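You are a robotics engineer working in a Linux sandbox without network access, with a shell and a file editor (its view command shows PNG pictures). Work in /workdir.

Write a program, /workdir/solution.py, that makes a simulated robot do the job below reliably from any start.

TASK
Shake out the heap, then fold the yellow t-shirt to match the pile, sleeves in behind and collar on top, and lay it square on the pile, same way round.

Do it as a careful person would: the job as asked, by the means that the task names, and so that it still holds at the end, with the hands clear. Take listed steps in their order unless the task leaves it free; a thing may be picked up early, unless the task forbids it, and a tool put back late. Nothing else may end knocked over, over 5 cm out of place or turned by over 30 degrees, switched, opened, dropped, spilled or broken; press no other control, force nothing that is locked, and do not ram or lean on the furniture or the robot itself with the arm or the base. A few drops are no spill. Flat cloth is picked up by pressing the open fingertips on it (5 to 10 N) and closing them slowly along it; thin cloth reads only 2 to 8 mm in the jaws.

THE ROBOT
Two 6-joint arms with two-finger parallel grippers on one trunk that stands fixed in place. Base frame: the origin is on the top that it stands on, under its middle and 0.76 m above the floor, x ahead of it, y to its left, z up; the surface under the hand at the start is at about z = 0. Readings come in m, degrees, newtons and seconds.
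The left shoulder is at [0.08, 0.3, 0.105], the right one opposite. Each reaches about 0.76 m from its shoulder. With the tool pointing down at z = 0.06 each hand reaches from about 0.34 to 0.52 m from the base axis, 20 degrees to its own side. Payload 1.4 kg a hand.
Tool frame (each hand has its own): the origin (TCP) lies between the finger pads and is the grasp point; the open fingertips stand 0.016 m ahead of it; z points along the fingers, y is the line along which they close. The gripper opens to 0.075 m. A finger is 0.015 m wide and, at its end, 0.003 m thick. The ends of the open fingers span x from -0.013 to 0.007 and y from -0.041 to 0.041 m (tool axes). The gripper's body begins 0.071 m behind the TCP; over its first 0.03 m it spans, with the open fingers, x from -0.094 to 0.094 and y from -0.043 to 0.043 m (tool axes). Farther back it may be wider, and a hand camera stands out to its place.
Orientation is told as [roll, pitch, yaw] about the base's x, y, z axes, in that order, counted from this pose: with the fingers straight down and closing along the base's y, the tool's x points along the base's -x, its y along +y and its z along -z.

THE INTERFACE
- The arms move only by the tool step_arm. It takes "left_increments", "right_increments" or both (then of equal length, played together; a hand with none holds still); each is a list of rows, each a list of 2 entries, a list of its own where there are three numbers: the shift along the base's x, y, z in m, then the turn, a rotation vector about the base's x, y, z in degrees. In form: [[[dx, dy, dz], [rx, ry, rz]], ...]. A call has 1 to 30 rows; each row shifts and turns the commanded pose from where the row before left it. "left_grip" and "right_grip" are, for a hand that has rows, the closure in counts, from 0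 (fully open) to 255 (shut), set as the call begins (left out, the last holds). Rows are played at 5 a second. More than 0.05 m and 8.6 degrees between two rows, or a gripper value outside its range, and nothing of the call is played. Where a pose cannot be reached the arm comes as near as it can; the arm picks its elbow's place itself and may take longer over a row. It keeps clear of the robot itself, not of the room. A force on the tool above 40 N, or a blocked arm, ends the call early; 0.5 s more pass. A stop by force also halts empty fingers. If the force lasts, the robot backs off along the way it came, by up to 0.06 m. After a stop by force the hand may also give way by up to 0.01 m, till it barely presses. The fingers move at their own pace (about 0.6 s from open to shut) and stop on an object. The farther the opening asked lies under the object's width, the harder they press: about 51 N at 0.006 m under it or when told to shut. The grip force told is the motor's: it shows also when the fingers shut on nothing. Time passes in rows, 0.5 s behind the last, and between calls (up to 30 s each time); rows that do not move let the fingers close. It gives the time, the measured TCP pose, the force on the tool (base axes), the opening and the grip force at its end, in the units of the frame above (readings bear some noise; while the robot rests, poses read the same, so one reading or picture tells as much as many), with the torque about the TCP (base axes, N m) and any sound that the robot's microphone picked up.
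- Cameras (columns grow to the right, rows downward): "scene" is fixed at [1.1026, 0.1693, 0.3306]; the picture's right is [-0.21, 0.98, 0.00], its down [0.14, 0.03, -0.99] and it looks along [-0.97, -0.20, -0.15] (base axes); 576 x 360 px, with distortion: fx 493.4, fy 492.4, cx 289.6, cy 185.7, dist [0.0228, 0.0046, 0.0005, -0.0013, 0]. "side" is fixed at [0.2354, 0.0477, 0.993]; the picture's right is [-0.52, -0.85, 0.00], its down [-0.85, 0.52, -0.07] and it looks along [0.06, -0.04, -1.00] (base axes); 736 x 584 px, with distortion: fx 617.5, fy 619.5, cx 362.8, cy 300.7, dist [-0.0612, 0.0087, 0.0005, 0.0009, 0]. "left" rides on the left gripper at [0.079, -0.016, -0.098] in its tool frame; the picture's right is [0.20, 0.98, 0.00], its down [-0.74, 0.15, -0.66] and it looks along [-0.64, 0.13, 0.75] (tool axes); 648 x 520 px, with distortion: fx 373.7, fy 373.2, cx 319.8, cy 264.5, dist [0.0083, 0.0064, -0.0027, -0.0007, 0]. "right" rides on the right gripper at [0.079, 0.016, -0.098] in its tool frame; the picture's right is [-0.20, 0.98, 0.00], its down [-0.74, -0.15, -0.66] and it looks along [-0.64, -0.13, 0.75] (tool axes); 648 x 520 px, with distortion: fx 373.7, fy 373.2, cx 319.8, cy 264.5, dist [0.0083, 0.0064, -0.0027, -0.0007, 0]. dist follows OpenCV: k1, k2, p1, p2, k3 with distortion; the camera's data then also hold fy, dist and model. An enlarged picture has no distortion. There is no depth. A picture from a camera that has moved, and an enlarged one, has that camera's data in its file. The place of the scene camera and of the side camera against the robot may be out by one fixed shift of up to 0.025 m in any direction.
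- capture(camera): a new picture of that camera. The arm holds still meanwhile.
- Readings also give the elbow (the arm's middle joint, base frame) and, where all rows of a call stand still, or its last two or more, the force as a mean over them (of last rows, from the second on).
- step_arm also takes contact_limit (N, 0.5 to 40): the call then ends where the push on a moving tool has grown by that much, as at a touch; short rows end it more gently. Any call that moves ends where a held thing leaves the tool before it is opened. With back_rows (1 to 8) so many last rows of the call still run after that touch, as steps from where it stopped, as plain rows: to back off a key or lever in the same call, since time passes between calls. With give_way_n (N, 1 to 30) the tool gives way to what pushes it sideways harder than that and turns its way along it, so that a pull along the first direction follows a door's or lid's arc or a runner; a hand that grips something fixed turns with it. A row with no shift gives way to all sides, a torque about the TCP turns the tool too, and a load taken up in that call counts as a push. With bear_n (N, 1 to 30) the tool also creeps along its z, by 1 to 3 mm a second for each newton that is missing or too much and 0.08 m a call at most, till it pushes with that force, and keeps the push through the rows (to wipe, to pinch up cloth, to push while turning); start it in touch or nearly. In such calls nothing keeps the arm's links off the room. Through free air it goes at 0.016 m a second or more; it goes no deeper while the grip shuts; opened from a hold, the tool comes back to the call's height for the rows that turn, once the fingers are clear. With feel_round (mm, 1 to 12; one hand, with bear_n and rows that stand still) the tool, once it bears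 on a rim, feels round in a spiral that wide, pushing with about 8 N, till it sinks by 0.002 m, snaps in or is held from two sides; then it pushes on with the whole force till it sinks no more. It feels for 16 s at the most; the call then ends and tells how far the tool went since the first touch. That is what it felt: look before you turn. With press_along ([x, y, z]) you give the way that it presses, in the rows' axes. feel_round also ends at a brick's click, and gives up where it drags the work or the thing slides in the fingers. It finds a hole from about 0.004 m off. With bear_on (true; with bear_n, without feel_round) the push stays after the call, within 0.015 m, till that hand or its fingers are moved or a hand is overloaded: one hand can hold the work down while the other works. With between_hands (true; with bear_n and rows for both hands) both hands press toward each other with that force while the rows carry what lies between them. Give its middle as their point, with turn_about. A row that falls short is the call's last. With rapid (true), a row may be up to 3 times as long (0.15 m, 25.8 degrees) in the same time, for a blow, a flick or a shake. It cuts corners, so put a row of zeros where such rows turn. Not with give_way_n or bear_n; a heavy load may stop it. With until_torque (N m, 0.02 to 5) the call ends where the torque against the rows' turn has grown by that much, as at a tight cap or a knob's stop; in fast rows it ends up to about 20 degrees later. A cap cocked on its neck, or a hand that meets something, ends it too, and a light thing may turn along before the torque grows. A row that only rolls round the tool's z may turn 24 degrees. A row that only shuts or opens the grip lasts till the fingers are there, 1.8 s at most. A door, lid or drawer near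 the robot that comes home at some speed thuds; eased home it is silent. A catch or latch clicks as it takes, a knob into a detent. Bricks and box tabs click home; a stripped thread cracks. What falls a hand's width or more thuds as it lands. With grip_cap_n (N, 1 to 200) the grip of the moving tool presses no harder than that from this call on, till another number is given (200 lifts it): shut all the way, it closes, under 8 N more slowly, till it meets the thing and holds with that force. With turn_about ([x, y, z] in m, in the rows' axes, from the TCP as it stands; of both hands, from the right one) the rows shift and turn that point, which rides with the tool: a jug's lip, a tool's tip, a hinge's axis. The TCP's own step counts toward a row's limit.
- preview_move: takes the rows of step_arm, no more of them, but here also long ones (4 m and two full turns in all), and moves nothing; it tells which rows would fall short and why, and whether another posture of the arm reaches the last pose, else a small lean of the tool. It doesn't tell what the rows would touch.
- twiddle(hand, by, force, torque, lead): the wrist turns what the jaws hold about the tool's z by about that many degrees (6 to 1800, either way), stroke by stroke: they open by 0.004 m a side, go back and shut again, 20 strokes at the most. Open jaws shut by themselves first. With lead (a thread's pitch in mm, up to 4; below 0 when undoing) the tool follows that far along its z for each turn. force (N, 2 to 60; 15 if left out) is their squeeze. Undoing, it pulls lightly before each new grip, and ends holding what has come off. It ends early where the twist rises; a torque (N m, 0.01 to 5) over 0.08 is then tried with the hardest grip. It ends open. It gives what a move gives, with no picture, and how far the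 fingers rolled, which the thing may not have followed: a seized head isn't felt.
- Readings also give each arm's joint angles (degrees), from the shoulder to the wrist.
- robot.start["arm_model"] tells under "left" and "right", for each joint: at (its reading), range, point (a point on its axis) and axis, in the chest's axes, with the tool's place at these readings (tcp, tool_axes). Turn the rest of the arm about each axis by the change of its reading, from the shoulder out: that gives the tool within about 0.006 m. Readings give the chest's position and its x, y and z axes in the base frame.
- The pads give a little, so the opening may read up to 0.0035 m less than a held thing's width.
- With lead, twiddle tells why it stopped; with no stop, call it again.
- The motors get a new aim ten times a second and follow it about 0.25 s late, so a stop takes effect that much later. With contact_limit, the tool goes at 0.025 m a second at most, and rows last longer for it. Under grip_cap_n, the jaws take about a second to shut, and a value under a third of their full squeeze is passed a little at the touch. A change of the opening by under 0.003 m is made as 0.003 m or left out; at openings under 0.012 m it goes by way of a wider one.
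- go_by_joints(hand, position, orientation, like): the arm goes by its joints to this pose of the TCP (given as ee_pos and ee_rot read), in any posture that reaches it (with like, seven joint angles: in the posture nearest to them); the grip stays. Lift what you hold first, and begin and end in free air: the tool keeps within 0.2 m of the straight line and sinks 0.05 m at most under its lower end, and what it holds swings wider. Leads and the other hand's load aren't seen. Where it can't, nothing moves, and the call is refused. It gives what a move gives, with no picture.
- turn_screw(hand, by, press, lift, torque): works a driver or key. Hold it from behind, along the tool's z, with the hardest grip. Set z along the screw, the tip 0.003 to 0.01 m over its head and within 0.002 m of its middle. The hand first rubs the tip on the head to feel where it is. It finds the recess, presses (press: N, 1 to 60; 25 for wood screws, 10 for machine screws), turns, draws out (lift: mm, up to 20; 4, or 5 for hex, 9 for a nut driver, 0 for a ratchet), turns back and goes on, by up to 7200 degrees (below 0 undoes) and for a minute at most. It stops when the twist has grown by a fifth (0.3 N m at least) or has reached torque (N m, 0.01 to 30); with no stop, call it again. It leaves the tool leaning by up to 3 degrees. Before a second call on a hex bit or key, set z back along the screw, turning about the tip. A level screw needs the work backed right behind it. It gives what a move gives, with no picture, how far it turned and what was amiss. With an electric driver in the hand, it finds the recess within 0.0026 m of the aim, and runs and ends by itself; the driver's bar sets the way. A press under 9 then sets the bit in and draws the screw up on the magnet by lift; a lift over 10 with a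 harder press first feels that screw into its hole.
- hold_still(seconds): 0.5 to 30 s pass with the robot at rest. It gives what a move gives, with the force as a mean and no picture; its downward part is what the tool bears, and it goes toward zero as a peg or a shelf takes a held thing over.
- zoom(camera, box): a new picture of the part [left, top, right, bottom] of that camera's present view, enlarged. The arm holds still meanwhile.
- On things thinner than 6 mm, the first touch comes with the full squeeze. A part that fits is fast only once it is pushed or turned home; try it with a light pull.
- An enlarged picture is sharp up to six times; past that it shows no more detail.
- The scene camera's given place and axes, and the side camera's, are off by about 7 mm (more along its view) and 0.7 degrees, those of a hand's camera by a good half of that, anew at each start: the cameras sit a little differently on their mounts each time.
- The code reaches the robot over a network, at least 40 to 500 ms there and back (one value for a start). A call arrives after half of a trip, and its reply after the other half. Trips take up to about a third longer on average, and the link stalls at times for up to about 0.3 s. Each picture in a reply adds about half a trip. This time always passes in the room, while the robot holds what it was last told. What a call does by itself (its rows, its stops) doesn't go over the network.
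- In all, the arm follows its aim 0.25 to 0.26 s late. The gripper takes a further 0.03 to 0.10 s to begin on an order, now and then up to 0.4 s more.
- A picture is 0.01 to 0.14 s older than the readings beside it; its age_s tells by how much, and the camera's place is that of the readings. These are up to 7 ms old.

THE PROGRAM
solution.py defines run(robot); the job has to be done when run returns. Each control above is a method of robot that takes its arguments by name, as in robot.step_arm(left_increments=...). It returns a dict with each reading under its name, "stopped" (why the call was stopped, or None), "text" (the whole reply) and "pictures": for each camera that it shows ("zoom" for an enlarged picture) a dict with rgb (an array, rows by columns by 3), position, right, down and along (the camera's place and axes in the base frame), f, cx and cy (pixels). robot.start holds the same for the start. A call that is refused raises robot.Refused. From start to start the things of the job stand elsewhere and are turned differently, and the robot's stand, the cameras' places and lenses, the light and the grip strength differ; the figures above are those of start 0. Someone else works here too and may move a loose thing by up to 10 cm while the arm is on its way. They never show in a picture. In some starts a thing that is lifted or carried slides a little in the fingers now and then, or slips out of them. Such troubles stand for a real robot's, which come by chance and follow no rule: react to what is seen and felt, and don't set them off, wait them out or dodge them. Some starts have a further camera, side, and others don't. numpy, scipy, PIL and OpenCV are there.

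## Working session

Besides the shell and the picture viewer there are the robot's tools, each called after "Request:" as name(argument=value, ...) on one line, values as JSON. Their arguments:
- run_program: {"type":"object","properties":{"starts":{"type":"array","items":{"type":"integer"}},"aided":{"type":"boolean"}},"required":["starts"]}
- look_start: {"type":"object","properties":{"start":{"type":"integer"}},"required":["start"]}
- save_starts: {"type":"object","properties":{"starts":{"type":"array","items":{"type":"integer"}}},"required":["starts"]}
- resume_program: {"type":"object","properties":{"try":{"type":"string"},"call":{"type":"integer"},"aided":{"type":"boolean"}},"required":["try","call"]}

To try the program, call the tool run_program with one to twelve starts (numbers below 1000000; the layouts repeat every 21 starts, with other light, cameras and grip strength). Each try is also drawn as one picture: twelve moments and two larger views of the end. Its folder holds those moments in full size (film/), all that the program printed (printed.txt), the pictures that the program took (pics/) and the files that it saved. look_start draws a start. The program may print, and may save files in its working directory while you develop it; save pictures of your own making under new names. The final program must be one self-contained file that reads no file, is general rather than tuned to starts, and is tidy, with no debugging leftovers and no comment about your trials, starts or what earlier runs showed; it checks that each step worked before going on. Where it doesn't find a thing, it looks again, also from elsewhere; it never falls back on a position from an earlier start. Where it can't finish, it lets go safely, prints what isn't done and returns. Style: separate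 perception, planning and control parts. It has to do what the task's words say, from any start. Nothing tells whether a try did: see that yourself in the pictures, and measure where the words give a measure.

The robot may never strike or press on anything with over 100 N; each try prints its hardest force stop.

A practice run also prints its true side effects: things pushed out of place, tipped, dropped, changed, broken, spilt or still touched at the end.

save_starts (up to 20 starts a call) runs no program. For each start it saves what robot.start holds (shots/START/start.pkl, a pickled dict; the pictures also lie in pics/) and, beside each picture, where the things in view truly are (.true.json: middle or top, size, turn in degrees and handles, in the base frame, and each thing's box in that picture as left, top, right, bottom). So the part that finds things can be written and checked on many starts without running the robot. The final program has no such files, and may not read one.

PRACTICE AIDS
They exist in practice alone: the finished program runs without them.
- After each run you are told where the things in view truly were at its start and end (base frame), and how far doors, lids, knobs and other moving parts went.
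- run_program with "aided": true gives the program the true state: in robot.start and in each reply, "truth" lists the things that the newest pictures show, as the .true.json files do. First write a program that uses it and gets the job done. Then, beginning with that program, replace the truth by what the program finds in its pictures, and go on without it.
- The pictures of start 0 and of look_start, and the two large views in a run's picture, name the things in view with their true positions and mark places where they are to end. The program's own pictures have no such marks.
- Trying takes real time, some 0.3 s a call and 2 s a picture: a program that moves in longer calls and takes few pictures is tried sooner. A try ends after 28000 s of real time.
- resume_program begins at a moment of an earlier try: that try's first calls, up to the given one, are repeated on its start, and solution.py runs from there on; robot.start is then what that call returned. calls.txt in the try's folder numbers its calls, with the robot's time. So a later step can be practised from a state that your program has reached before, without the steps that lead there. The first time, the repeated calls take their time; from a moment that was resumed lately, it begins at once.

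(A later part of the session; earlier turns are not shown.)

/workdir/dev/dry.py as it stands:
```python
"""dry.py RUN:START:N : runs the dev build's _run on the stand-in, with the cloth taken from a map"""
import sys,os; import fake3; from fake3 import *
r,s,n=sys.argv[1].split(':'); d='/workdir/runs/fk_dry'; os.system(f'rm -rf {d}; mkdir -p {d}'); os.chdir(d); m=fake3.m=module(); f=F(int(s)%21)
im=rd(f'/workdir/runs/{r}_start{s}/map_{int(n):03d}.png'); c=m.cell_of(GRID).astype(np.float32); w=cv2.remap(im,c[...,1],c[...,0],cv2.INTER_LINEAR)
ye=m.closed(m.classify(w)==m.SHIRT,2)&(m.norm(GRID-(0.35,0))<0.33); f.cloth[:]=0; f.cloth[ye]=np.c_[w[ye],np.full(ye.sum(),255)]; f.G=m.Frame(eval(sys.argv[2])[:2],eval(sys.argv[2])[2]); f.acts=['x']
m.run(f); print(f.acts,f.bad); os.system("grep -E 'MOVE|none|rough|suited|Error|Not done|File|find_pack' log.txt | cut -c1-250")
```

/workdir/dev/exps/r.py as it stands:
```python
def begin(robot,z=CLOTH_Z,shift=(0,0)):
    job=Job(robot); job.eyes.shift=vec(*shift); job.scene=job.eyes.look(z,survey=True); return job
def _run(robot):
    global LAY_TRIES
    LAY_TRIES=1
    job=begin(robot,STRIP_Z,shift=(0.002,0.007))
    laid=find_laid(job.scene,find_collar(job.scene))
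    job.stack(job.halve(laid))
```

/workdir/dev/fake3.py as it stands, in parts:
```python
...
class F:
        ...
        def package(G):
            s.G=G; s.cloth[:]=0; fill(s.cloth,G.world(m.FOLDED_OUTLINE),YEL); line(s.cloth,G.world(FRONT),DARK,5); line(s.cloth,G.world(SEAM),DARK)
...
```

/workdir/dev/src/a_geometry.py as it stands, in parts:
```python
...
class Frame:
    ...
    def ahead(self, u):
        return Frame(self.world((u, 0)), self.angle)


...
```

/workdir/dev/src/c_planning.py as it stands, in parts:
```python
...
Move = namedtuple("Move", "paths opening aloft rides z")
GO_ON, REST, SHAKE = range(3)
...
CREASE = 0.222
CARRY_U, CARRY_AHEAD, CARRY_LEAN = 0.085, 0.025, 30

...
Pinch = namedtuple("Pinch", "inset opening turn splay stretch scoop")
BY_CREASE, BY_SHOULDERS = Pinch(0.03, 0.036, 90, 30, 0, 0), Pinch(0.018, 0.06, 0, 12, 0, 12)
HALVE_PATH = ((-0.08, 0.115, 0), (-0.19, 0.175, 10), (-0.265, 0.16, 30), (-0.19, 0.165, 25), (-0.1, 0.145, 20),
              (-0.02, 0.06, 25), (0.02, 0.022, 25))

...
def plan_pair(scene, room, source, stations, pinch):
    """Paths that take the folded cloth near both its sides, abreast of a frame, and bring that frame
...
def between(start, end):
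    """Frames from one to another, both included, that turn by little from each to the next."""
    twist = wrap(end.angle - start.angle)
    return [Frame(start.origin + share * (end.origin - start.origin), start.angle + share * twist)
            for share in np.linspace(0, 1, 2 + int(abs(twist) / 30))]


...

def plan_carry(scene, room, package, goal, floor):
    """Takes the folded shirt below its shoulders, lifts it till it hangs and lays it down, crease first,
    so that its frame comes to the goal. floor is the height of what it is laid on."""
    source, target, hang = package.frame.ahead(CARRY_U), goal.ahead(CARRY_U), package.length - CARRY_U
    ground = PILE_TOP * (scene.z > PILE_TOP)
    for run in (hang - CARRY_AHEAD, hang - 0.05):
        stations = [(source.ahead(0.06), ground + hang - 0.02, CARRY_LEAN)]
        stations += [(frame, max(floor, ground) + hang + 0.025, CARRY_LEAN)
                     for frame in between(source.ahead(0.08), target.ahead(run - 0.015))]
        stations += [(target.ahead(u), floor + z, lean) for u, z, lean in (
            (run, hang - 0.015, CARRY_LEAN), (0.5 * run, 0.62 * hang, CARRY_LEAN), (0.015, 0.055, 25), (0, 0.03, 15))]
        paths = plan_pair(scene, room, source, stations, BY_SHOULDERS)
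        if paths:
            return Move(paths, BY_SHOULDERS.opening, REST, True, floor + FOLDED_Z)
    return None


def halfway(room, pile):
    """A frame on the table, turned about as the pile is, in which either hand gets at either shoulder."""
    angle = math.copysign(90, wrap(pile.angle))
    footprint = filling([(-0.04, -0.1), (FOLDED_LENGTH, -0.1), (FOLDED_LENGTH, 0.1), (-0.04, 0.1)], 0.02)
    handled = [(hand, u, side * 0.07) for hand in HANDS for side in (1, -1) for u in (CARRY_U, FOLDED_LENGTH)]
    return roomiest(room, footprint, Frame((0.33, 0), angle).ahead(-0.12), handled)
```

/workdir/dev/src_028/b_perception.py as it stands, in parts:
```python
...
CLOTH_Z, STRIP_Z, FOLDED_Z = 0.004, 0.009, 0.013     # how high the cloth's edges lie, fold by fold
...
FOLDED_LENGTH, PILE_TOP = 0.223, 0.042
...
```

View /workdir/dev/out/m.png

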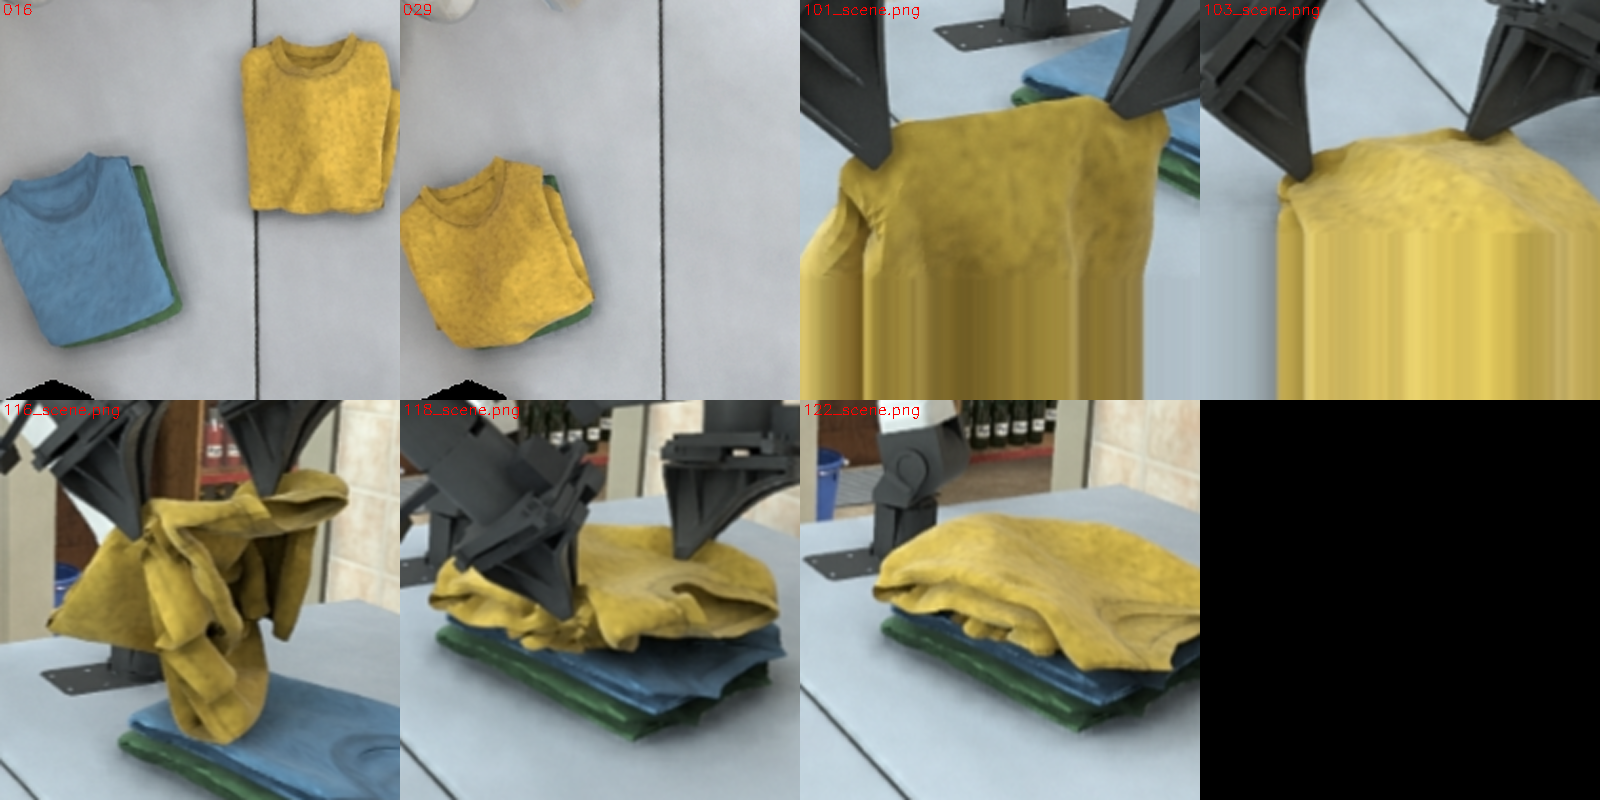

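```bash
cd /workdir/dev; python3 - <<'E'
p='src/c_planning.py'; s=open(p).read()
i=s.index('def plan_carry'); j=s.index('def halfway')
s=s[:i]+'''def plan_carry(scene, room, package, goal, floor):
    """Takes the folded shirt by the middle of both sides and sets it down, collar first, so that its
    frame comes to the goal. floor is the height of what it is laid on."""
    source, target = package.frame.ahead(CARRY_U), goal.ahead(CARRY_U)
    ground = PILE_TOP * (scene.z > PILE_TOP)
    stations = [(source.ahead(-0.02), ground + 0.08, CARRY_LEAN)]
    stations += [(frame, max(floor, ground) + CARRY_LIFT, CARRY_LEAN)
                 for frame in between(source.ahead(-0.04), target.ahead(CARRY_PATH[0][0]))]
    stations += [(target.ahead(u), floor + z, lean) for u, z, lean in CARRY_PATH]
    paths = plan_pair(scene, room, source, stations, BY_SIDES)
    return paths and Move(paths, BY_SIDES.opening, REST, True, floor + FOLDED_Z)


'''+s[j:]
s=s.replace("CARRY_U, CARRY_AHEAD, CARRY_LEAN = 0.085, 0.025, 30","CARRY_U, CARRY_LIFT, CARRY_LEAN = 0.125, 0.145, -10\nCARRY_PATH = ((-0.075, 0.115, -10), (-0.03, 0.06, -10), (0, 0.026, -5))")
s=s.replace("BY_CREASE, BY_SHOULDERS = Pinch(0.03, 0.036, 90, 30, 0, 0), Pinch(0.018, 0.06, 0, 12, 0, 12)","BY_CREASE, BY_SIDES = Pinch(0.03, 0.036, 90, 30, 0, 0), Pinch(0.018, 0.06, 0, 12, 0, 12)")
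s=s.replace('''HALVE_PATH = ((-0.08, 0.115, 0), (-0.19, 0.175, 10), (-0.265, 0.16, 30), (-0.19, 0.165, 25), (-0.1, 0.145, 20),
              (-0.02, 0.06, 25), (0.02, 0.022, 25))''','''HALVE_PATH = ((-0.07, 0.12, 0), (-0.17, 0.18, 10), (-0.265, 0.175, 30), (-0.19, 0.16, 25), (-0.06, 0.13, 20),
              (0.03, 0.06, 25), (0.07, 0.022, 25))''')
open(p,'w').write(s)
E
python3 build.py exps/r.py; python3 dry.py 028:47:3 "(0.586,0.003,180)"
```

```text
    suited (['left','right'],1.0541)
    suited (['left','right'],1.1482)
    MOVE halve   cpu 4.2 {'l': [[0.35,0.07,0.0,79.35,-38.49,0.01],[0.28,0.07,0.02,74.62,-29.8,-21.19]],'r': [[0.35,-0.03,0.0,-75.27,-33.66,0.03],[0.28,-0.03,0.02,-70.23,-36.75,18.48]]}
    find_package [([0.508,0.012],-179.8),0.2185,0.184,0.0009,True]
    suited (['left','right'],0.211)
    MOVE carry   cpu 1.8 {'l': [[0.38,0.08,0.0,0.39,4.71,-11.99],[0.26,0.37,0.07,20.49,8.18,-11.88]],'r': [[0.38,-0.06,0.0,0.17,2.3,12.0],[0.3,0.24,0.07,15.92,19.52,39.08]]}
    find_package [([0.399,0.345],-160.4),0.2188,0.1839,0.0008,True]
['x', 'halve([0.52, 0.0], -180)', 'carry([-0.002, -0.001], 0)'] []
```

Request:
resume_program(try="026_start47", call=69, aided=true)

```text
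start 47: the program ran to its end; ended at 168 s after 32 calls; force stops 0; side effects: none; picture: runs/031_start47/film.png
truly, at the start (base frame, m): yellow t-shirt middle [0.229, 0.043, 0.033], its own corners (two of the hem, then the upper outer ends) [[0.153, 0.037, 0.002], [0.206, 0.045, 0.001], [0.267, -0.055, 0.001], [0.172, 0.115, 0.001]], the middle of its top edge [0.304, 0.012, 0.003], 18% lying open; folded blue t-shirt middle [0.299, 0.301, 0.031], turned -70.0 degrees; folded green t-shirt middle [0.301, 0.296, 0.01], turned -73.0 degrees; water carafe middle [0.66, 0.378, 0.105], turned 180.0 degrees; glass middle [0.657, 0.221, 0.045], turned -178.0 degrees; orange middle [0.57, 0.563, 0.038], turned -177.0 degrees; fruit bowl middle [0.605, 0.553, 0.036], turned -180.0 degrees; apple middle [0.642, 0.554, 0.037], turned -179.0 degrees
truly, at the end (base frame, m): yellow t-shirt middle [0.295, 0.298, 0.061], its own corners (two of the hem, then the upper outer ends) [[0.304, 0.324, 0.043], [0.391, 0.245, 0.043], [0.322, 0.347, 0.06], [0.359, 0.318, 0.069]], the middle of its top edge [0.384, 0.338, 0.044], 25% lying open; folded blue t-shirt middle [0.299, 0.301, 0.031], turned -70.0 degrees; folded green t-shirt middle [0.301, 0.296, 0.01], turned -73.0 degrees; water carafe middle [0.66, 0.378, 0.105], turned 180.0 degrees; glass middle [0.657, 0.221, 0.045], turned -178.0 degrees
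```

```bash
cd /workdir/dev; python3 ex.py 031 "(0.1,0.62,-0.12,0.44)" 'MOVE|none|LOOK|find_package|off_sq|carry|pinch|ALOFT|Error|Not done|STOP' | cut -c1-230
```

```text
    LOOK 3 views 1 area 0.0676 centre [0.369, 0.005] shift [0.002, 0.007] TRUTH c [0.391, 0.003, 0.012] top 0.044 open 0.46 neck [0.576, 0.006, 0.002] own [[0.18, 0.016, 0.007], [0.164, -0.037, 0.002], [0.467, -0.015, 0.001], [0.5
    MOVE halve   cpu 2.3 {'l': [[0.36,0.06,0.0,79.54,-39.02,-0.01],[0.29,0.06,0.02,73.92,-30.0,-21.65]],'r': [[0.36,-0.04,0.0,89.45,38.09,0.04],[0.29,-0.04,0.02,101.78,42.48,-24.38]]}
[7] pinch   t=129.9 w=23 |l1 [0.362,0.055,0.013] [0,39,80] F[-5,1,1] g0.036 |r1 [0.364,-0.043,0.013] [0,-38,90] F[-1,0,0] g0.036
[8] pinch   t=131.4 w=35 |l4 [0.363,0.053,0.009] [-1,40,79] F[-1,1,4] g0.0359 |r4 [0.367,-0.042,0.012] [-1,-39,90] F[0,0,3] g0.036
[9] pinch   t=132.8 w=51 |l4 [0.366,0.05,0.009] [-2,41,78] F[0,1,8] g0.0019 |r4 [0.37,-0.036,0.012] [-2,-40,91] F[-2,-2,5] g0.0031
[10] carry   t=135.2 w=76 |l9 [0.528,0.058,0.166] [-13,43,85] F[-4,0,-3] g0.0019 |r9 [0.525,-0.054,0.168] [-19,-46,95] F[-10,-2,-4] g0.003
[11] carry   t=136.4 w=88 |l2 [0.535,0.054,0.185] [-16,44,84] F[-1,0,0] g0.0019 |r2 [0.538,-0.046,0.184] [-23,-48,98] F[8,2,2] g0.003
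    ALOFT ([[0.469, 0.029, 0.002], [0.477, -0.055, 0.002], [0.517, 0.026, 0.022], [0.55, -0.008, 0.007]], [0.597, 0.007, 0.008])
[13] carry   t=140.8 w=130 |l18 [0.297,0.058,0.023] [-21,30,75] F[-2,2,0] g0.0019 |r18 [0.298,-0.043,0.03] [-25,-42,102] F[3,2,2] g0.003
    LOOK 17 views 1 area 0.0406 centre [0.404, 0.009] shift [0.002, 0.007] TRUTH c [0.398, 0.008, 0.02] top 0.053 open 0.29 neck [0.512, 0.006, 0.003] own [[0.404, 0.024, 0.001], [0.451, -0.064, 0.001], [0.444, 0.035, 0.014], [0.4
    find_package [([0.514,0.005],178.3),0.2242,0.2101,0.0046,True]
    MOVE carry   cpu 1.1 {'l': [[0.39,0.09,0.0,-1.43,7.45,-11.99],[0.25,0.37,0.07,21.33,9.13,-12.04]],'r': [[0.39,-0.07,0.0,-1.71,2.37,12.03],[0.31,0.22,0.07,15.08,18.15,36.86]]}
[21] pinch   t=152.5 w=169 |l1 [0.395,0.077,0.014] [-12,-7,-2] F[0,0,1] g0.0602 |r1 [0.386,-0.066,0.012] [12,-2,-2] F[-6,-2,-1] g0.0602
[22] pinch   t=153.9 w=183 |l4 [0.395,0.077,0.009] [-12,-8,-2] F[-1,0,5] g0.0602 |r4 [0.387,-0.066,0.008] [12,-2,-2] F[1,-1,6] g0.0602
[23] pinch   t=155.9 w=232 |l4 [0.398,0.066,0.01] [-15,-9,-1] F[2,-2,6] g0.005 |r4 [0.39,-0.055,0.008] [15,-3,-2] F[1,1,7] g0.0048
[24] carry   t=160.1 w=303 |l18 [0.329,0.386,0.173] [-12,-10,21] F[3,-3,1] g0.005 |r18 [0.366,0.246,0.172] [53,-31,6] F[-8,-6,-4] g0.0048
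[25] carry   t=160.9 w=312 |l1 [0.325,0.389,0.19] [-12,-11,22] F[-1,-5,-4] g0.005 |r1 [0.375,0.253,0.187] [56,-32,5] F[-9,-8,-4] g0.0048
    ALOFT ([[0.354, 0.362, 0.129], [0.422, 0.253, 0.13], [0.388, 0.37, 0.169], [0.414, 0.332, 0.173]], [0.431, 0.351, 0.14])
[27] carry   t=162.9 w=333 |l6 [0.256,0.363,0.074] [-12,-10,22] F[4,-1,2] g0.005 |r6 [0.312,0.231,0.082] [38,-20,15] F[-1,-1,0] g0.0047
    LOOK 31 views 1 area 0.0350 centre [0.293, 0.304] shift [0.003, 0.006] TRUTH c [0.295, 0.298, 0.061] top 0.094 open 0.25 neck [0.384, 0.338, 0.044] own [[0.304, 0.324, 0.043], [0.391, 0.245, 0.043], [0.322, 0.347, 0.06], [0.35
    find_package [([0.393,0.343],-158.3),0.2042,0.2067,0.0099,True]
    off_square 0.0061
```

View /workdir/dev/out/m.png

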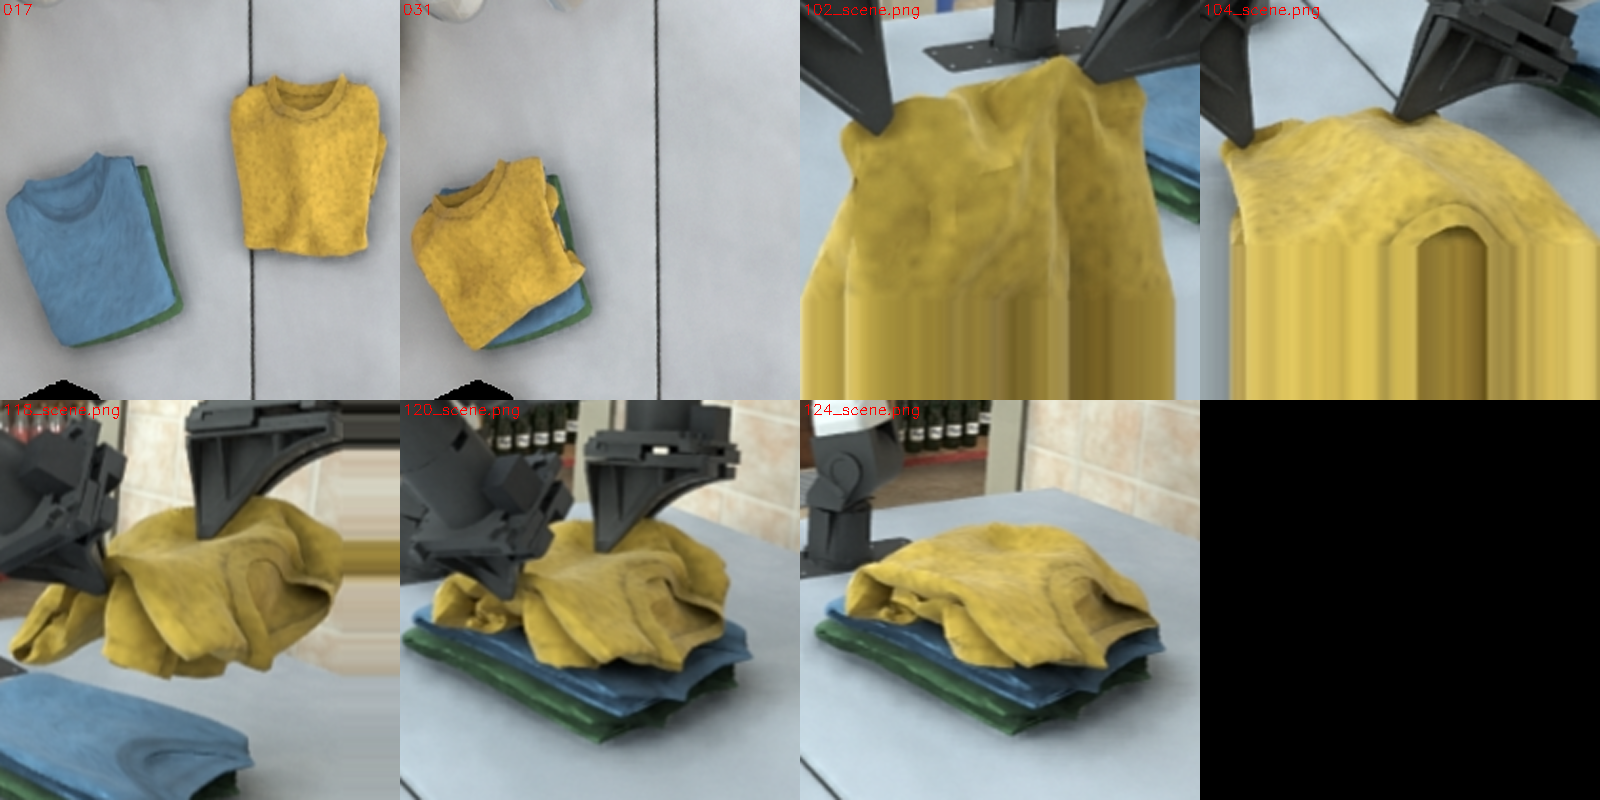

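```bash
cd /workdir/dev; wc -l src/*.py; cat src/c_planning.py
```

```text
  222 src/a_geometry.py
  575 src/b_perception.py
  367 src/c_planning.py
  207 src/d_control.py
  172 src/e_job.py
   92 src/z_hooks.py
 1635 total


# ======================================================================================
# Planning
# ======================================================================================
# A waypoint is (x, y, z, heading, tilt, roll) of the fingertips. A leg is one hand's waypoints from
# its grip to where it lets go; a path is a leg in small steps, with two more before it and after it.

# One pinch with one or both hands and what follows it. aloft: what is done at the paths' top;
# rides: the paths belong to the cloth, and go along if it is found a little off; z: where its edges end.
Move = namedtuple("Move", "paths opening aloft rides z")
GO_ON, REST, SHAKE = range(3)

GRIP, RELEASE = 2, -3                       # where a path takes the cloth and where it lets go
HOVER, ARM_GAP, FEASIBLE = 0.05, 0.03, 9
LAY_X = 0.15
SHOULDER_RUN = 0.09
HEM_TURN, HEM_SLACK, END_TILT, HEM_OPENING, HEM_MARGIN = 80, -0.004, -15, 0.028, 0.0
TUCK_LIFT, TUCK_ONWARD, TUCK_STRETCH, TUCK_HEM = 0.17, 0.025, 0.025, 0.028
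CREASE = 0.222
CARRY_U, CARRY_LIFT, CARRY_LEAN = 0.125, 0.145, -10
CARRY_PATH = ((-0.075, 0.115, -10), (-0.03, 0.06, -10), (0, 0.026, -5))

# How two hands take the folded cloth. inset: from its sides; turn: the heading against its length;
# splay: how far the grippers lean apart; stretch: by how much the hands draw it taut.
Pinch = namedtuple("Pinch", "inset opening turn splay stretch scoop")
BY_CREASE, BY_SIDES = Pinch(0.03, 0.036, 90, 30, 0, 0), Pinch(0.018, 0.06, 0, 12, 0, 12)
HALVE_PATH = ((-0.07, 0.12, 0), (-0.17, 0.18, 10), (-0.265, 0.175, 30), (-0.19, 0.16, 25), (-0.06, 0.13, 20),
              (0.03, 0.06, 25), (0.07, 0.022, 25))


def way(xy, z, heading, tilt=0.0, roll=0.0):
    return vec(xy[0], xy[1], z, heading, tilt, roll)


def pointing(xy, z, toward, lean, heading):
    """The waypoint of a tool with this heading that is then leant toward a direction."""
    rot = about(2, toward) @ about(1, -lean) @ about(2, heading - toward)
    yaw, pitch, roll = Rotation.from_matrix(rot).as_euler("ZYX", degrees=True)
    return way(xy, z, heading + wrap(yaw - heading), -pitch, roll)


def pose_of(waypoint):
    return Pose(waypoint[:3], attitude(*waypoint[3:]))


def raised(waypoint, by):
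    return waypoint + vec(0, 0, by, 0, 0, 0)


def backed(hand, waypoint, up):
    """The waypoint raised, and moved away from the arm's foot if it is close to it."""
    out = max(up - HOVER, 0) * np.clip((0.26 - norm(waypoint[:2] - BASE[hand])) / 0.1, 0, 1)
    return waypoint + way(out * unit(bearing(hand, waypoint)), up, 0)


def heading_for(hand, place, heading):
    """The same heading, counted so that the wrist reaches it without passing its stop."""
    return bearing(hand, place) + wrap(heading - bearing(hand, place))


def level_grip(hand, place, heading, slack, z=0.0):
    """The waypoint that sets both fingertips on a place with about this heading, and its cost."""
    turn, tilt = np.meshgrid(np.arange(-slack, slack + 1, 5), np.arange(-40, 41, 2))
    heading = heading_for(hand, place, heading) + turn
    rot = attitude(heading, tilt)
    cost = (np.abs(tilt) + 1.2 * np.abs(turn) + 0.1 * np.abs(heading - bearing(hand, place))
            + 25 * sum(strain(hand, at(place, z + up), rot) for up in (0, 0.03)))
    best = np.unravel_index(cost.argmin(), cost.shape)
    return way(place, z, heading[best], tilt[best]), cost[best]


def paced(legs, step):
    """The hands' legs, filled in so that no step is longer than this or turns by much."""
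    legs = np.array(list(legs.values()))
    paths = [legs[:, 0]]
    for start, end in zip(legs.swapaxes(0, 1), legs.swapaxes(0, 1)[1:]):
        count = math.ceil(max(norm((end - start)[:, :3]).max() / step, norm((end - start)[:, 3:]).max() / 8, 0.1))
        paths += list(np.linspace(start, end, count + 1)[1:])
    return np.stack(paths, 1)


def trouble(hands, paths, room):
    """For each moment of the hands' paths, how badly the arms are strained, or in each other's or the pile's way."""
    total, arms = 0, []
    for hand, path in zip(hands, paths):
        tip, rot = path[..., :3], attitude(*np.moveaxis(path[..., 3:], -1, 0))
        arms.append(balls(hand, tip, rot))
        stretched = np.interp(tip[..., 2], (0.02, 0.08), (44, 28)) - joints_for(hand, tip, rot)[0][..., 2]
        gripper, radii = arms[-1][..., -len(ARM_BALLS[-1]):, :], BALL_RADII[-len(ARM_BALLS[-1]):]
        on_pile = np.minimum(0.015 - sample(room.pile, gripper[..., :2]), PILE_TOP - gripper[..., 2]) + radii
        total = (total + strain(hand, tip, rot) ** 2 + np.maximum(stretched / 2, 0) ** 2
                 + (np.maximum(200 * on_pile, 0) ** 2).sum(-1))
    if len(arms) == 2:
        gaps = norm(arms[0][..., None, :] - arms[1][..., None, :, :]) - BALL_RADII[:, None] - BALL_RADII
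        total = total + (np.maximum(300 * (ARM_GAP - gaps), 0) ** 2
                         + np.maximum(60 * (2 * ARM_GAP - gaps), 0) ** 2).sum((-1, -2))
    return total


def suited(legs, step, room, slack=8):
    """Paths along the legs, with the tools turned and leant as little as keeps them out of trouble, and
    what that costs. The fingertips stay level at the grip, and turn there by about the slack at most."""
    wished = np.array([[backed(hand, path[0], 0.13), backed(hand, path[0], HOVER), *path,
                        backed(hand, path[-1], 0.04), backed(hand, path[-1], 0.11)]
                       for hand, path in zip(legs, paced(legs, step))])
    hands, count = wished.shape[:2]
    weights = np.tile((0.03, 0.02, 0.02), (count, 1))
    weights[GRIP] = 1.5 / slack, 0.03, 2
    probes = np.vstack([np.zeros(3 * hands), 0.05 * np.eye(3 * hands)]).reshape(-1, hands, 1, 3).swapaxes(0, 1)

    def changed(turns):
        return np.concatenate([np.zeros_like(turns), turns], -1)

    def cost(x):
        turns = x.reshape(hands, count, 3)
        troubles = trouble(legs, wished[:, None] + changed(turns[:, None] + probes), room)
        slope = (troubles[1:] - troubles[0]).reshape(hands, 3, count).swapaxes(1, 2) / 0.05
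        bend = np.diff(turns, axis=1)
        return (troubles[0].sum() + ((weights * turns) ** 2).sum() + 0.02 * (bend ** 2).sum(),
                (slope + 2 * weights ** 2 * turns - 0.04 * np.diff(bend, axis=1, prepend=0, append=0)).ravel())

    size = hands * count * 3
    best = optimize.minimize(cost, np.zeros(size), jac=True, method="L-BFGS-B", bounds=[(-80, 80)] * size,
                             options={"maxiter": 80, "ftol": 1e-4})
    paths = wished + changed(best.x.reshape(hands, count, 3))
    return dict(zip(legs, paths)), best.fun / count + math.sqrt(trouble(legs, paths, room).max())


def best_paths(options, step, room, slack=8):
    """The paths for the best of some (cost, legs), or None if the arms can follow none of them."""
    best = (math.inf, None)
    for cost, legs in sorted(options, key=lambda option: option[0]):
        if cost + 1 < best[0]:
            paths, effort = suited(legs, step, room, slack)
            if effort < FEASIBLE and cost + effort < best[0]:
                best = (cost + effort, paths)
    return best[1]


def viewpoint(hand, target):
    """A pose from which the hand's camera looks as steeply as it can at a point, between the fingers."""
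    heading, spin, slant = (g.ravel() for g in np.meshgrid(np.arange(0, 360, 10), np.arange(-180, 180, 15),
                                                           np.arange(0, 51, 5)))
    rots = about(2, heading) @ about(1, -slant) @ about(2, spin) @ attitude(0, -CAMERA_SLANT)
    sight = rots @ about(1, -CAMERA_SLANT) @ vec(0, 0, 1)
    tips = target - 0.43 * sight - rots @ CAMERA
    q = joints_for(hand, tips, rots)[0]
    cost = (slant + 25 * strain(hand, tips, rots, 0.2) + 0.05 * np.abs(q - LOOK_JOINTS[hand]).sum(1)
            + 1000 * np.maximum(0.22 - tips[:, 2], 0))
    return Pose(tips[cost.argmin()], rots[cost.argmin()]), cost.min()


def awkward(hand, places, farthest=0.56):
    """How badly a hand gets at places on the table: too near its foot or the post, or too far."""
    reach = norm(places - BASE[hand])
    return ((np.maximum(0.2 - reach, 0) / 0.02) ** 2 + (np.maximum(reach - farthest, 0) / 0.06) ** 2
            + (np.maximum(0.18 - norm(places - POST), 0) / 0.02) ** 2)


def roomiest(room, footprint, wished, handled):
    """The frame near the wished one in which a footprint lies best on the free table, with the
    places that the hands must get at (hand, u, t) clear of the pile and well in reach."""
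    best = (math.inf, wished)
    shifts = np.stack(np.meshgrid(np.arange(-0.06, 0.061, 0.01), np.arange(-0.16, 0.161, 0.01)), -1).reshape(-1, 2)
    for turn in range(-30, 31, 3):
        frame = Frame(wished.origin, wished.angle + turn)
        cost = 10 * room.hazard(frame.world(footprint) + shifts[:, None]).mean(1)
        cost += (turn / 45) ** 2 + ((shifts / (0.08, 0.2)) ** 2).sum(1)
        for hand, *place in handled:
            places = frame.world(place) + shifts
            cost += awkward(hand, places) + room.cramped(places)
        if cost.min() < best[0]:
            best = (cost.min(), Frame(frame.origin + shifts[cost.argmin()], frame.angle))
    return best[1]


def bite(scene, place, heading, opening, room=None, margin=0.01):
    """The place nearest to this one where both open fingertips stand on the cloth by the margin, and
    on the room's free table if that is given."""
    places = place + (np.moveaxis(np.indices((61, 61)), 0, -1).reshape(-1, 2) - 30) * CELL
    depth = np.minimum(*(sample(scene.depth, places + side * opening / 2 * unit(heading + 90)) for side in (1, -1)))
    cost = norm(places - place) + 5 * np.maximum(margin - depth, 0)
    return places[(cost + (~room.free(places) if room else 0)).argmin()]


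def plan_draw(scene, room, favoured):
    """Lifts the shirt by a corner and draws it out across the table, which bares its shoulders."""
    strip = filling([(0, -0.06), (0.1, -0.08), (0.47, -0.08), (0.47, 0.09), (0.1, 0.09), (0, 0.03)], 0.02)
    lay = roomiest(room, strip, Frame((0.32, -0.235), 90), [("right", 0, 0), ("right", 0.1, 0.06), ("left", 0.37, 0.06)])
    middle, top, near, end = lay.world([(0.3, 0), (0.46, 0), (0.05, 0), (0, 0)])
    options = []
    for corner in corners_of(scene):
        along, across = sorted(corner.edges, key=lambda e: abs(wrap(e - angle_of(scene.centre - corner.place))))
        place = corner.place + 0.015 * unit(along) + 0.022 * unit(across)
        if not room.free(place[None])[0]:
            continue
        for hand, turn in (("right", 0), ("left", 180)):
            grip, cost = level_grip(hand, place, along + turn, 40)
            heading = heading_for(hand, end, lay.angle + turn)
            leg = [grip, raised(grip, 0.025), way((place + middle) / 2, 0.3, (grip[3] + heading) / 2)]
            leg += [pointing(xy, highest(hand, xy, z), bearing(hand, xy), 84, heading) for xy, z in ((middle, 0.55), (top, 0.5))]
            leg += [way(near, 0.07, heading), way(end, 0.015, heading)]
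            merit = corner.merit + (place - scene.centre) @ favoured - cost / 150 - 0.2 * (hand == "left")
            options.append((-10 * merit, {hand: leg}))
    paths = best_paths(options, 0.049, room, 20)
    return paths and Move(paths, 0.04, GO_ON, False, CLOTH_Z)


def shoulder_edges(scene, collar):
    """A place on each shoulder's edge: left and right, looking into the cloth."""
    return np.array([border_place(scene, collar.frame.world((0, side * 0.05)), side * collar.frame.axes[1], SHOULDER_RUN)
                     for side in (1, -1)])


def flank_edges(scene, collar):
    """For each side of a shirt that lies at full length, its shoulder's end and its hem's corner."""
    border = collar.frame.local(scene.border)
    return [scene.border[[norm(border - (0.05, side * 0.16)).argmin(), (border @ (1, side)).argmax()]] for side in (1, -1)]


def end_edges(scene, room):
    """Places near the two ends of the shirt's near edge, where its sleeves lie once it is drawn out."""
    border = scene.border[room.free(scene.border)]
    return [border_place(scene, border[(border @ (-0.7, side)).argmax()], vec(-0.5, -side), 0.035) for side in (1, -1)]


def plan_shake(scene, room, edges, by_hem=False):
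    """Lifts the shirt by two places of its top edge or its hem, shakes it out and draws it onto the
    table toward the robot. The places are the left hand's and the right one's; None if they cannot
    get at them."""
    across = angle_of(edges[0] - edges[1]) - 90
    opening, margin, turn, slack = (HEM_OPENING, HEM_MARGIN, HEM_TURN, HEM_SLACK) if by_hem else (0.04, 0.01, 0, 0.01)
    grips = {}
    for hand, edge in zip(HANDS, edges):
        edge = edge + by_hem * 0.018 * unit(across - SIDE[hand] * 90)
        heading = level_grip(hand, edge, across - SIDE[hand] * turn, 60)[0][3]
        grips[hand] = level_grip(hand, bite(scene, edge, heading, opening, room, margin), heading, 10)[0]
    half = (norm(grips["left"][:2] - grips["right"][:2]) - slack) / 2
    if half < 0.098 or abs(wrap(across)) > 125 or not room.free([grip[:2] for grip in grips.values()]).all():
        return None
    if by_hem:
        depth, footprint, later = 0.012, (SHIRT_LENGTH, 0) - BODY_FILLING[::3] * (1, 1.2), (0.4, 0.085)
    else:
        depth = 0.014 + np.interp(half, *np.array(TOP_EDGE + SLEEVE[1:3]).T[::-1])
        footprint, later = BODY_FILLING[::3] * (1, 1.2), (0.42, 0.13)
    handled = [(hand, u, SIDE[hand] * t) for hand in HANDS for u, t in ((depth, half), later)]
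    lay = roomiest(room, footprint, Frame((LAY_X, 0), 0), handled)
    hanging = SHIRT_LENGTH - depth + 0.025

    def station(choose, radius):
        return min(np.arange(0.1, 0.65, 0.005), key=lambda u: abs(
            choose(norm(lay.world((u, SIDE[hand] * half)) - BASE[hand]) for hand in HANDS) - radius))

    aloft = station(min, 0.37)
    far = station(max, SHOULDER[0] + math.sqrt((FULL_REACH - 0.015) ** 2 - (hanging - SHOULDER[1]) ** 2))
    stations = ((aloft - 0.03, 0.25, 35), (aloft, 0.5, 84), (far, hanging, 84), (depth + 0.13, 0.13, 6),
                (depth + 0.025, 0.065, END_TILT), (depth, 0.014, END_TILT))
    legs = {hand: [grip, raised(grip, 0.025)]
            + [pointing(lay.world((u, SIDE[hand] * half)), z, lay.angle, lean if lean > 10 or turn < 40 else 15, lay.angle - SIDE[hand] * turn)
               for u, z, lean in stations] for hand, grip in grips.items()}
    paths = best_paths([(0, legs)], 0.047, room, 20)
    return paths and Move(paths, opening, SHAKE, False, CLOTH_Z)


def plan_tuck(scene, room, laid, sides):
    """Takes the shirt on the line of one side's fold, lifts it till that side hangs, and lays it down
    again with the side behind the body. Gives the move and where the collar will be, or None."""
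    frame, heading = laid.frame, wrap(2 * laid.frame.angle) / 2
    ends = vec(0.045, laid.length - TUCK_HEM)
    lines = strip_half(ends) - 0.006

    def cost(side, onward):
        later = ([(u, -side * t) for u, t in zip(ends, lines)] if len(sides) > 1 else []) + [(CREASE, 0.075), (CREASE, -0.075)]
        now = frame.world(np.c_[ends, side * lines])
        return (3 * room.cramped(now).sum() + room.cramped(now + side * onward * frame.axes[1]).sum()
                + room.cramped(frame.world(later + vec(0, side * onward))).sum() + (onward / 0.04) ** 2)

    for side, onward in sorted(itertools.product(sides, (TUCK_ONWARD, 0.045, 0.07)), key=lambda choice: cost(*choice))[:3]:
        places = [bite(scene, frame.world((u, side * line)), heading, 0.034) for u, line in zip(ends, lines)]
        if not room.free(places).all():
            continue
        options, outward = [], side * frame.axes[1]
        for hands in (HANDS, HANDS[::-1]):
            legs = {}
            for hand, place, end in zip(hands, places, (-1, 1)):
                grip, taut = level_grip(hand, place, heading, 15)[0], place + end * TUCK_STRETCH / 2 * frame.axes[0]
                legs[hand] = [grip, raised(grip, 0.025)] + [
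                    pointing(taut + t * outward, z, angle_of(-outward), lean, heading)
                    for t, z, lean in ((-0.125, TUCK_LIFT, 10), (-0.1, 0.68 * TUCK_LIFT, 20),
                                       (onward - 0.045, 0.05, 20), (onward, 0.014, 20))]
            options.append((0, legs))
        paths = best_paths(options, 0.03, room)
        if paths:
            return Move(paths, 0.034, GO_ON, True, STRIP_Z), frame.origin + onward * outward
    return None


def reaching(hand, place, z, heading, lean):
    """The waypoint of a tool with this heading that leans as wished (a vector on the table, in
    degrees), and besides away from the arm's foot by as much as the arm needs to get there."""
    leans = lean + np.arange(0, 130, 4)[:, None] * unit(bearing(hand, place))
    toward, amount = np.degrees(np.arctan2(leans[:, 1], leans[:, 0])), np.minimum(norm(leans), 84)
    q = joints_for(hand, at(place, z), about(2, toward) @ about(1, -amount) @ attitude(heading - toward))[0]
    best = (np.minimum(q[:, 2], 42) + np.minimum(q[:, 3] + 80, 0) - 0.01 * np.arange(len(leans))).argmax()
    return pointing(place, z, toward[best], amount[best], heading)


def plan_pair(scene, room, source, stations, pinch):
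    """Paths that take the folded cloth near both its sides, abreast of a frame, and bring that frame
    through stations: (frame, height, the fingers' lean toward the collar). None if the arms cannot."""
    ground = PILE_TOP * (scene.z > PILE_TOP)
    places = {side: source.world((0, side * (extent(scene.points, source, side, [0])[0] - pinch.inset))) for side in (1, -1)}
    if not (ground or room.free(list(places.values())).all()):
        return None

    def leg(hand, side, turn):
        held = source.local(places[side]) + (0, side * pinch.stretch / 2)
        heading = heading_for(hand, places[side], source.angle + pinch.turn + turn)
        grip = level_grip(hand, places[side], heading, 15, ground)[0]
        grip[5] = -side * pinch.scoop * source.axes[1] @ unit(heading + 90)
        return np.array([grip, raised(grip, 0.025)] + [
            reaching(hand, frame.world(held), z, heading + wrap(frame.angle - source.angle),
                     vec(-lean, -side * pinch.splay) @ frame.axes) for frame, z, lean in stations])

    options = []
    for side in (1, -1):
        for legs in itertools.product(*([leg(hand, side * SIDE[hand], turn) for turn in (0, 180)] for hand in HANDS)):
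            options.append((np.sqrt(trouble(HANDS, np.array(legs), room)).mean(), dict(zip(HANDS, legs))))
    options.sort(key=lambda option: option[0])
    return best_paths([(0, legs) for rough, legs in options[:2] if rough < min(options[0][0] + 30, 60)], 0.03, room, 12)


def between(start, end):
    """Frames from one to another, both included, that turn by little from each to the next."""
    twist = wrap(end.angle - start.angle)
    return [Frame(start.origin + share * (end.origin - start.origin), start.angle + share * twist)
            for share in np.linspace(0, 1, 2 + int(abs(twist) / 30))]


def plan_halve(scene, room, laid):
    """Takes the strip at both ends of its crease, carries that over the collar, which stays on the
    table, till the hem has come behind the shoulders, and lays it down again."""
    source = laid.frame.ahead(CREASE)
    paths = plan_pair(scene, room, source, [(source.ahead(u), z, lean) for u, z, lean in HALVE_PATH], BY_CREASE)
    return paths and Move(paths, BY_CREASE.opening, REST, True, FOLDED_Z)


def plan_carry(scene, room, package, goal, floor):
    """Takes the folded shirt by the middle of both sides and sets it down, collar first, so that its
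    frame comes to the goal. floor is the height of what it is laid on."""
    source, target = package.frame.ahead(CARRY_U), goal.ahead(CARRY_U)
    ground = PILE_TOP * (scene.z > PILE_TOP)
    stations = [(source.ahead(-0.02), ground + 0.08, CARRY_LEAN)]
    stations += [(frame, max(floor, ground) + CARRY_LIFT, CARRY_LEAN)
                 for frame in between(source.ahead(-0.04), target.ahead(CARRY_PATH[0][0]))]
    stations += [(target.ahead(u), floor + z, lean) for u, z, lean in CARRY_PATH]
    paths = plan_pair(scene, room, source, stations, BY_SIDES)
    return paths and Move(paths, BY_SIDES.opening, REST, True, floor + FOLDED_Z)


def halfway(room, pile):
    """A frame on the table, turned about as the pile is, in which either hand gets at either shoulder."""
    angle = math.copysign(90, wrap(pile.angle))
    footprint = filling([(-0.04, -0.1), (FOLDED_LENGTH, -0.1), (FOLDED_LENGTH, 0.1), (-0.04, 0.1)], 0.02)
    handled = [(hand, u, side * 0.07) for hand in HANDS for side in (1, -1) for u in (CARRY_U, FOLDED_LENGTH)]
    return roomiest(room, footprint, Frame((0.33, 0), angle).ahead(-0.12), handled)
```

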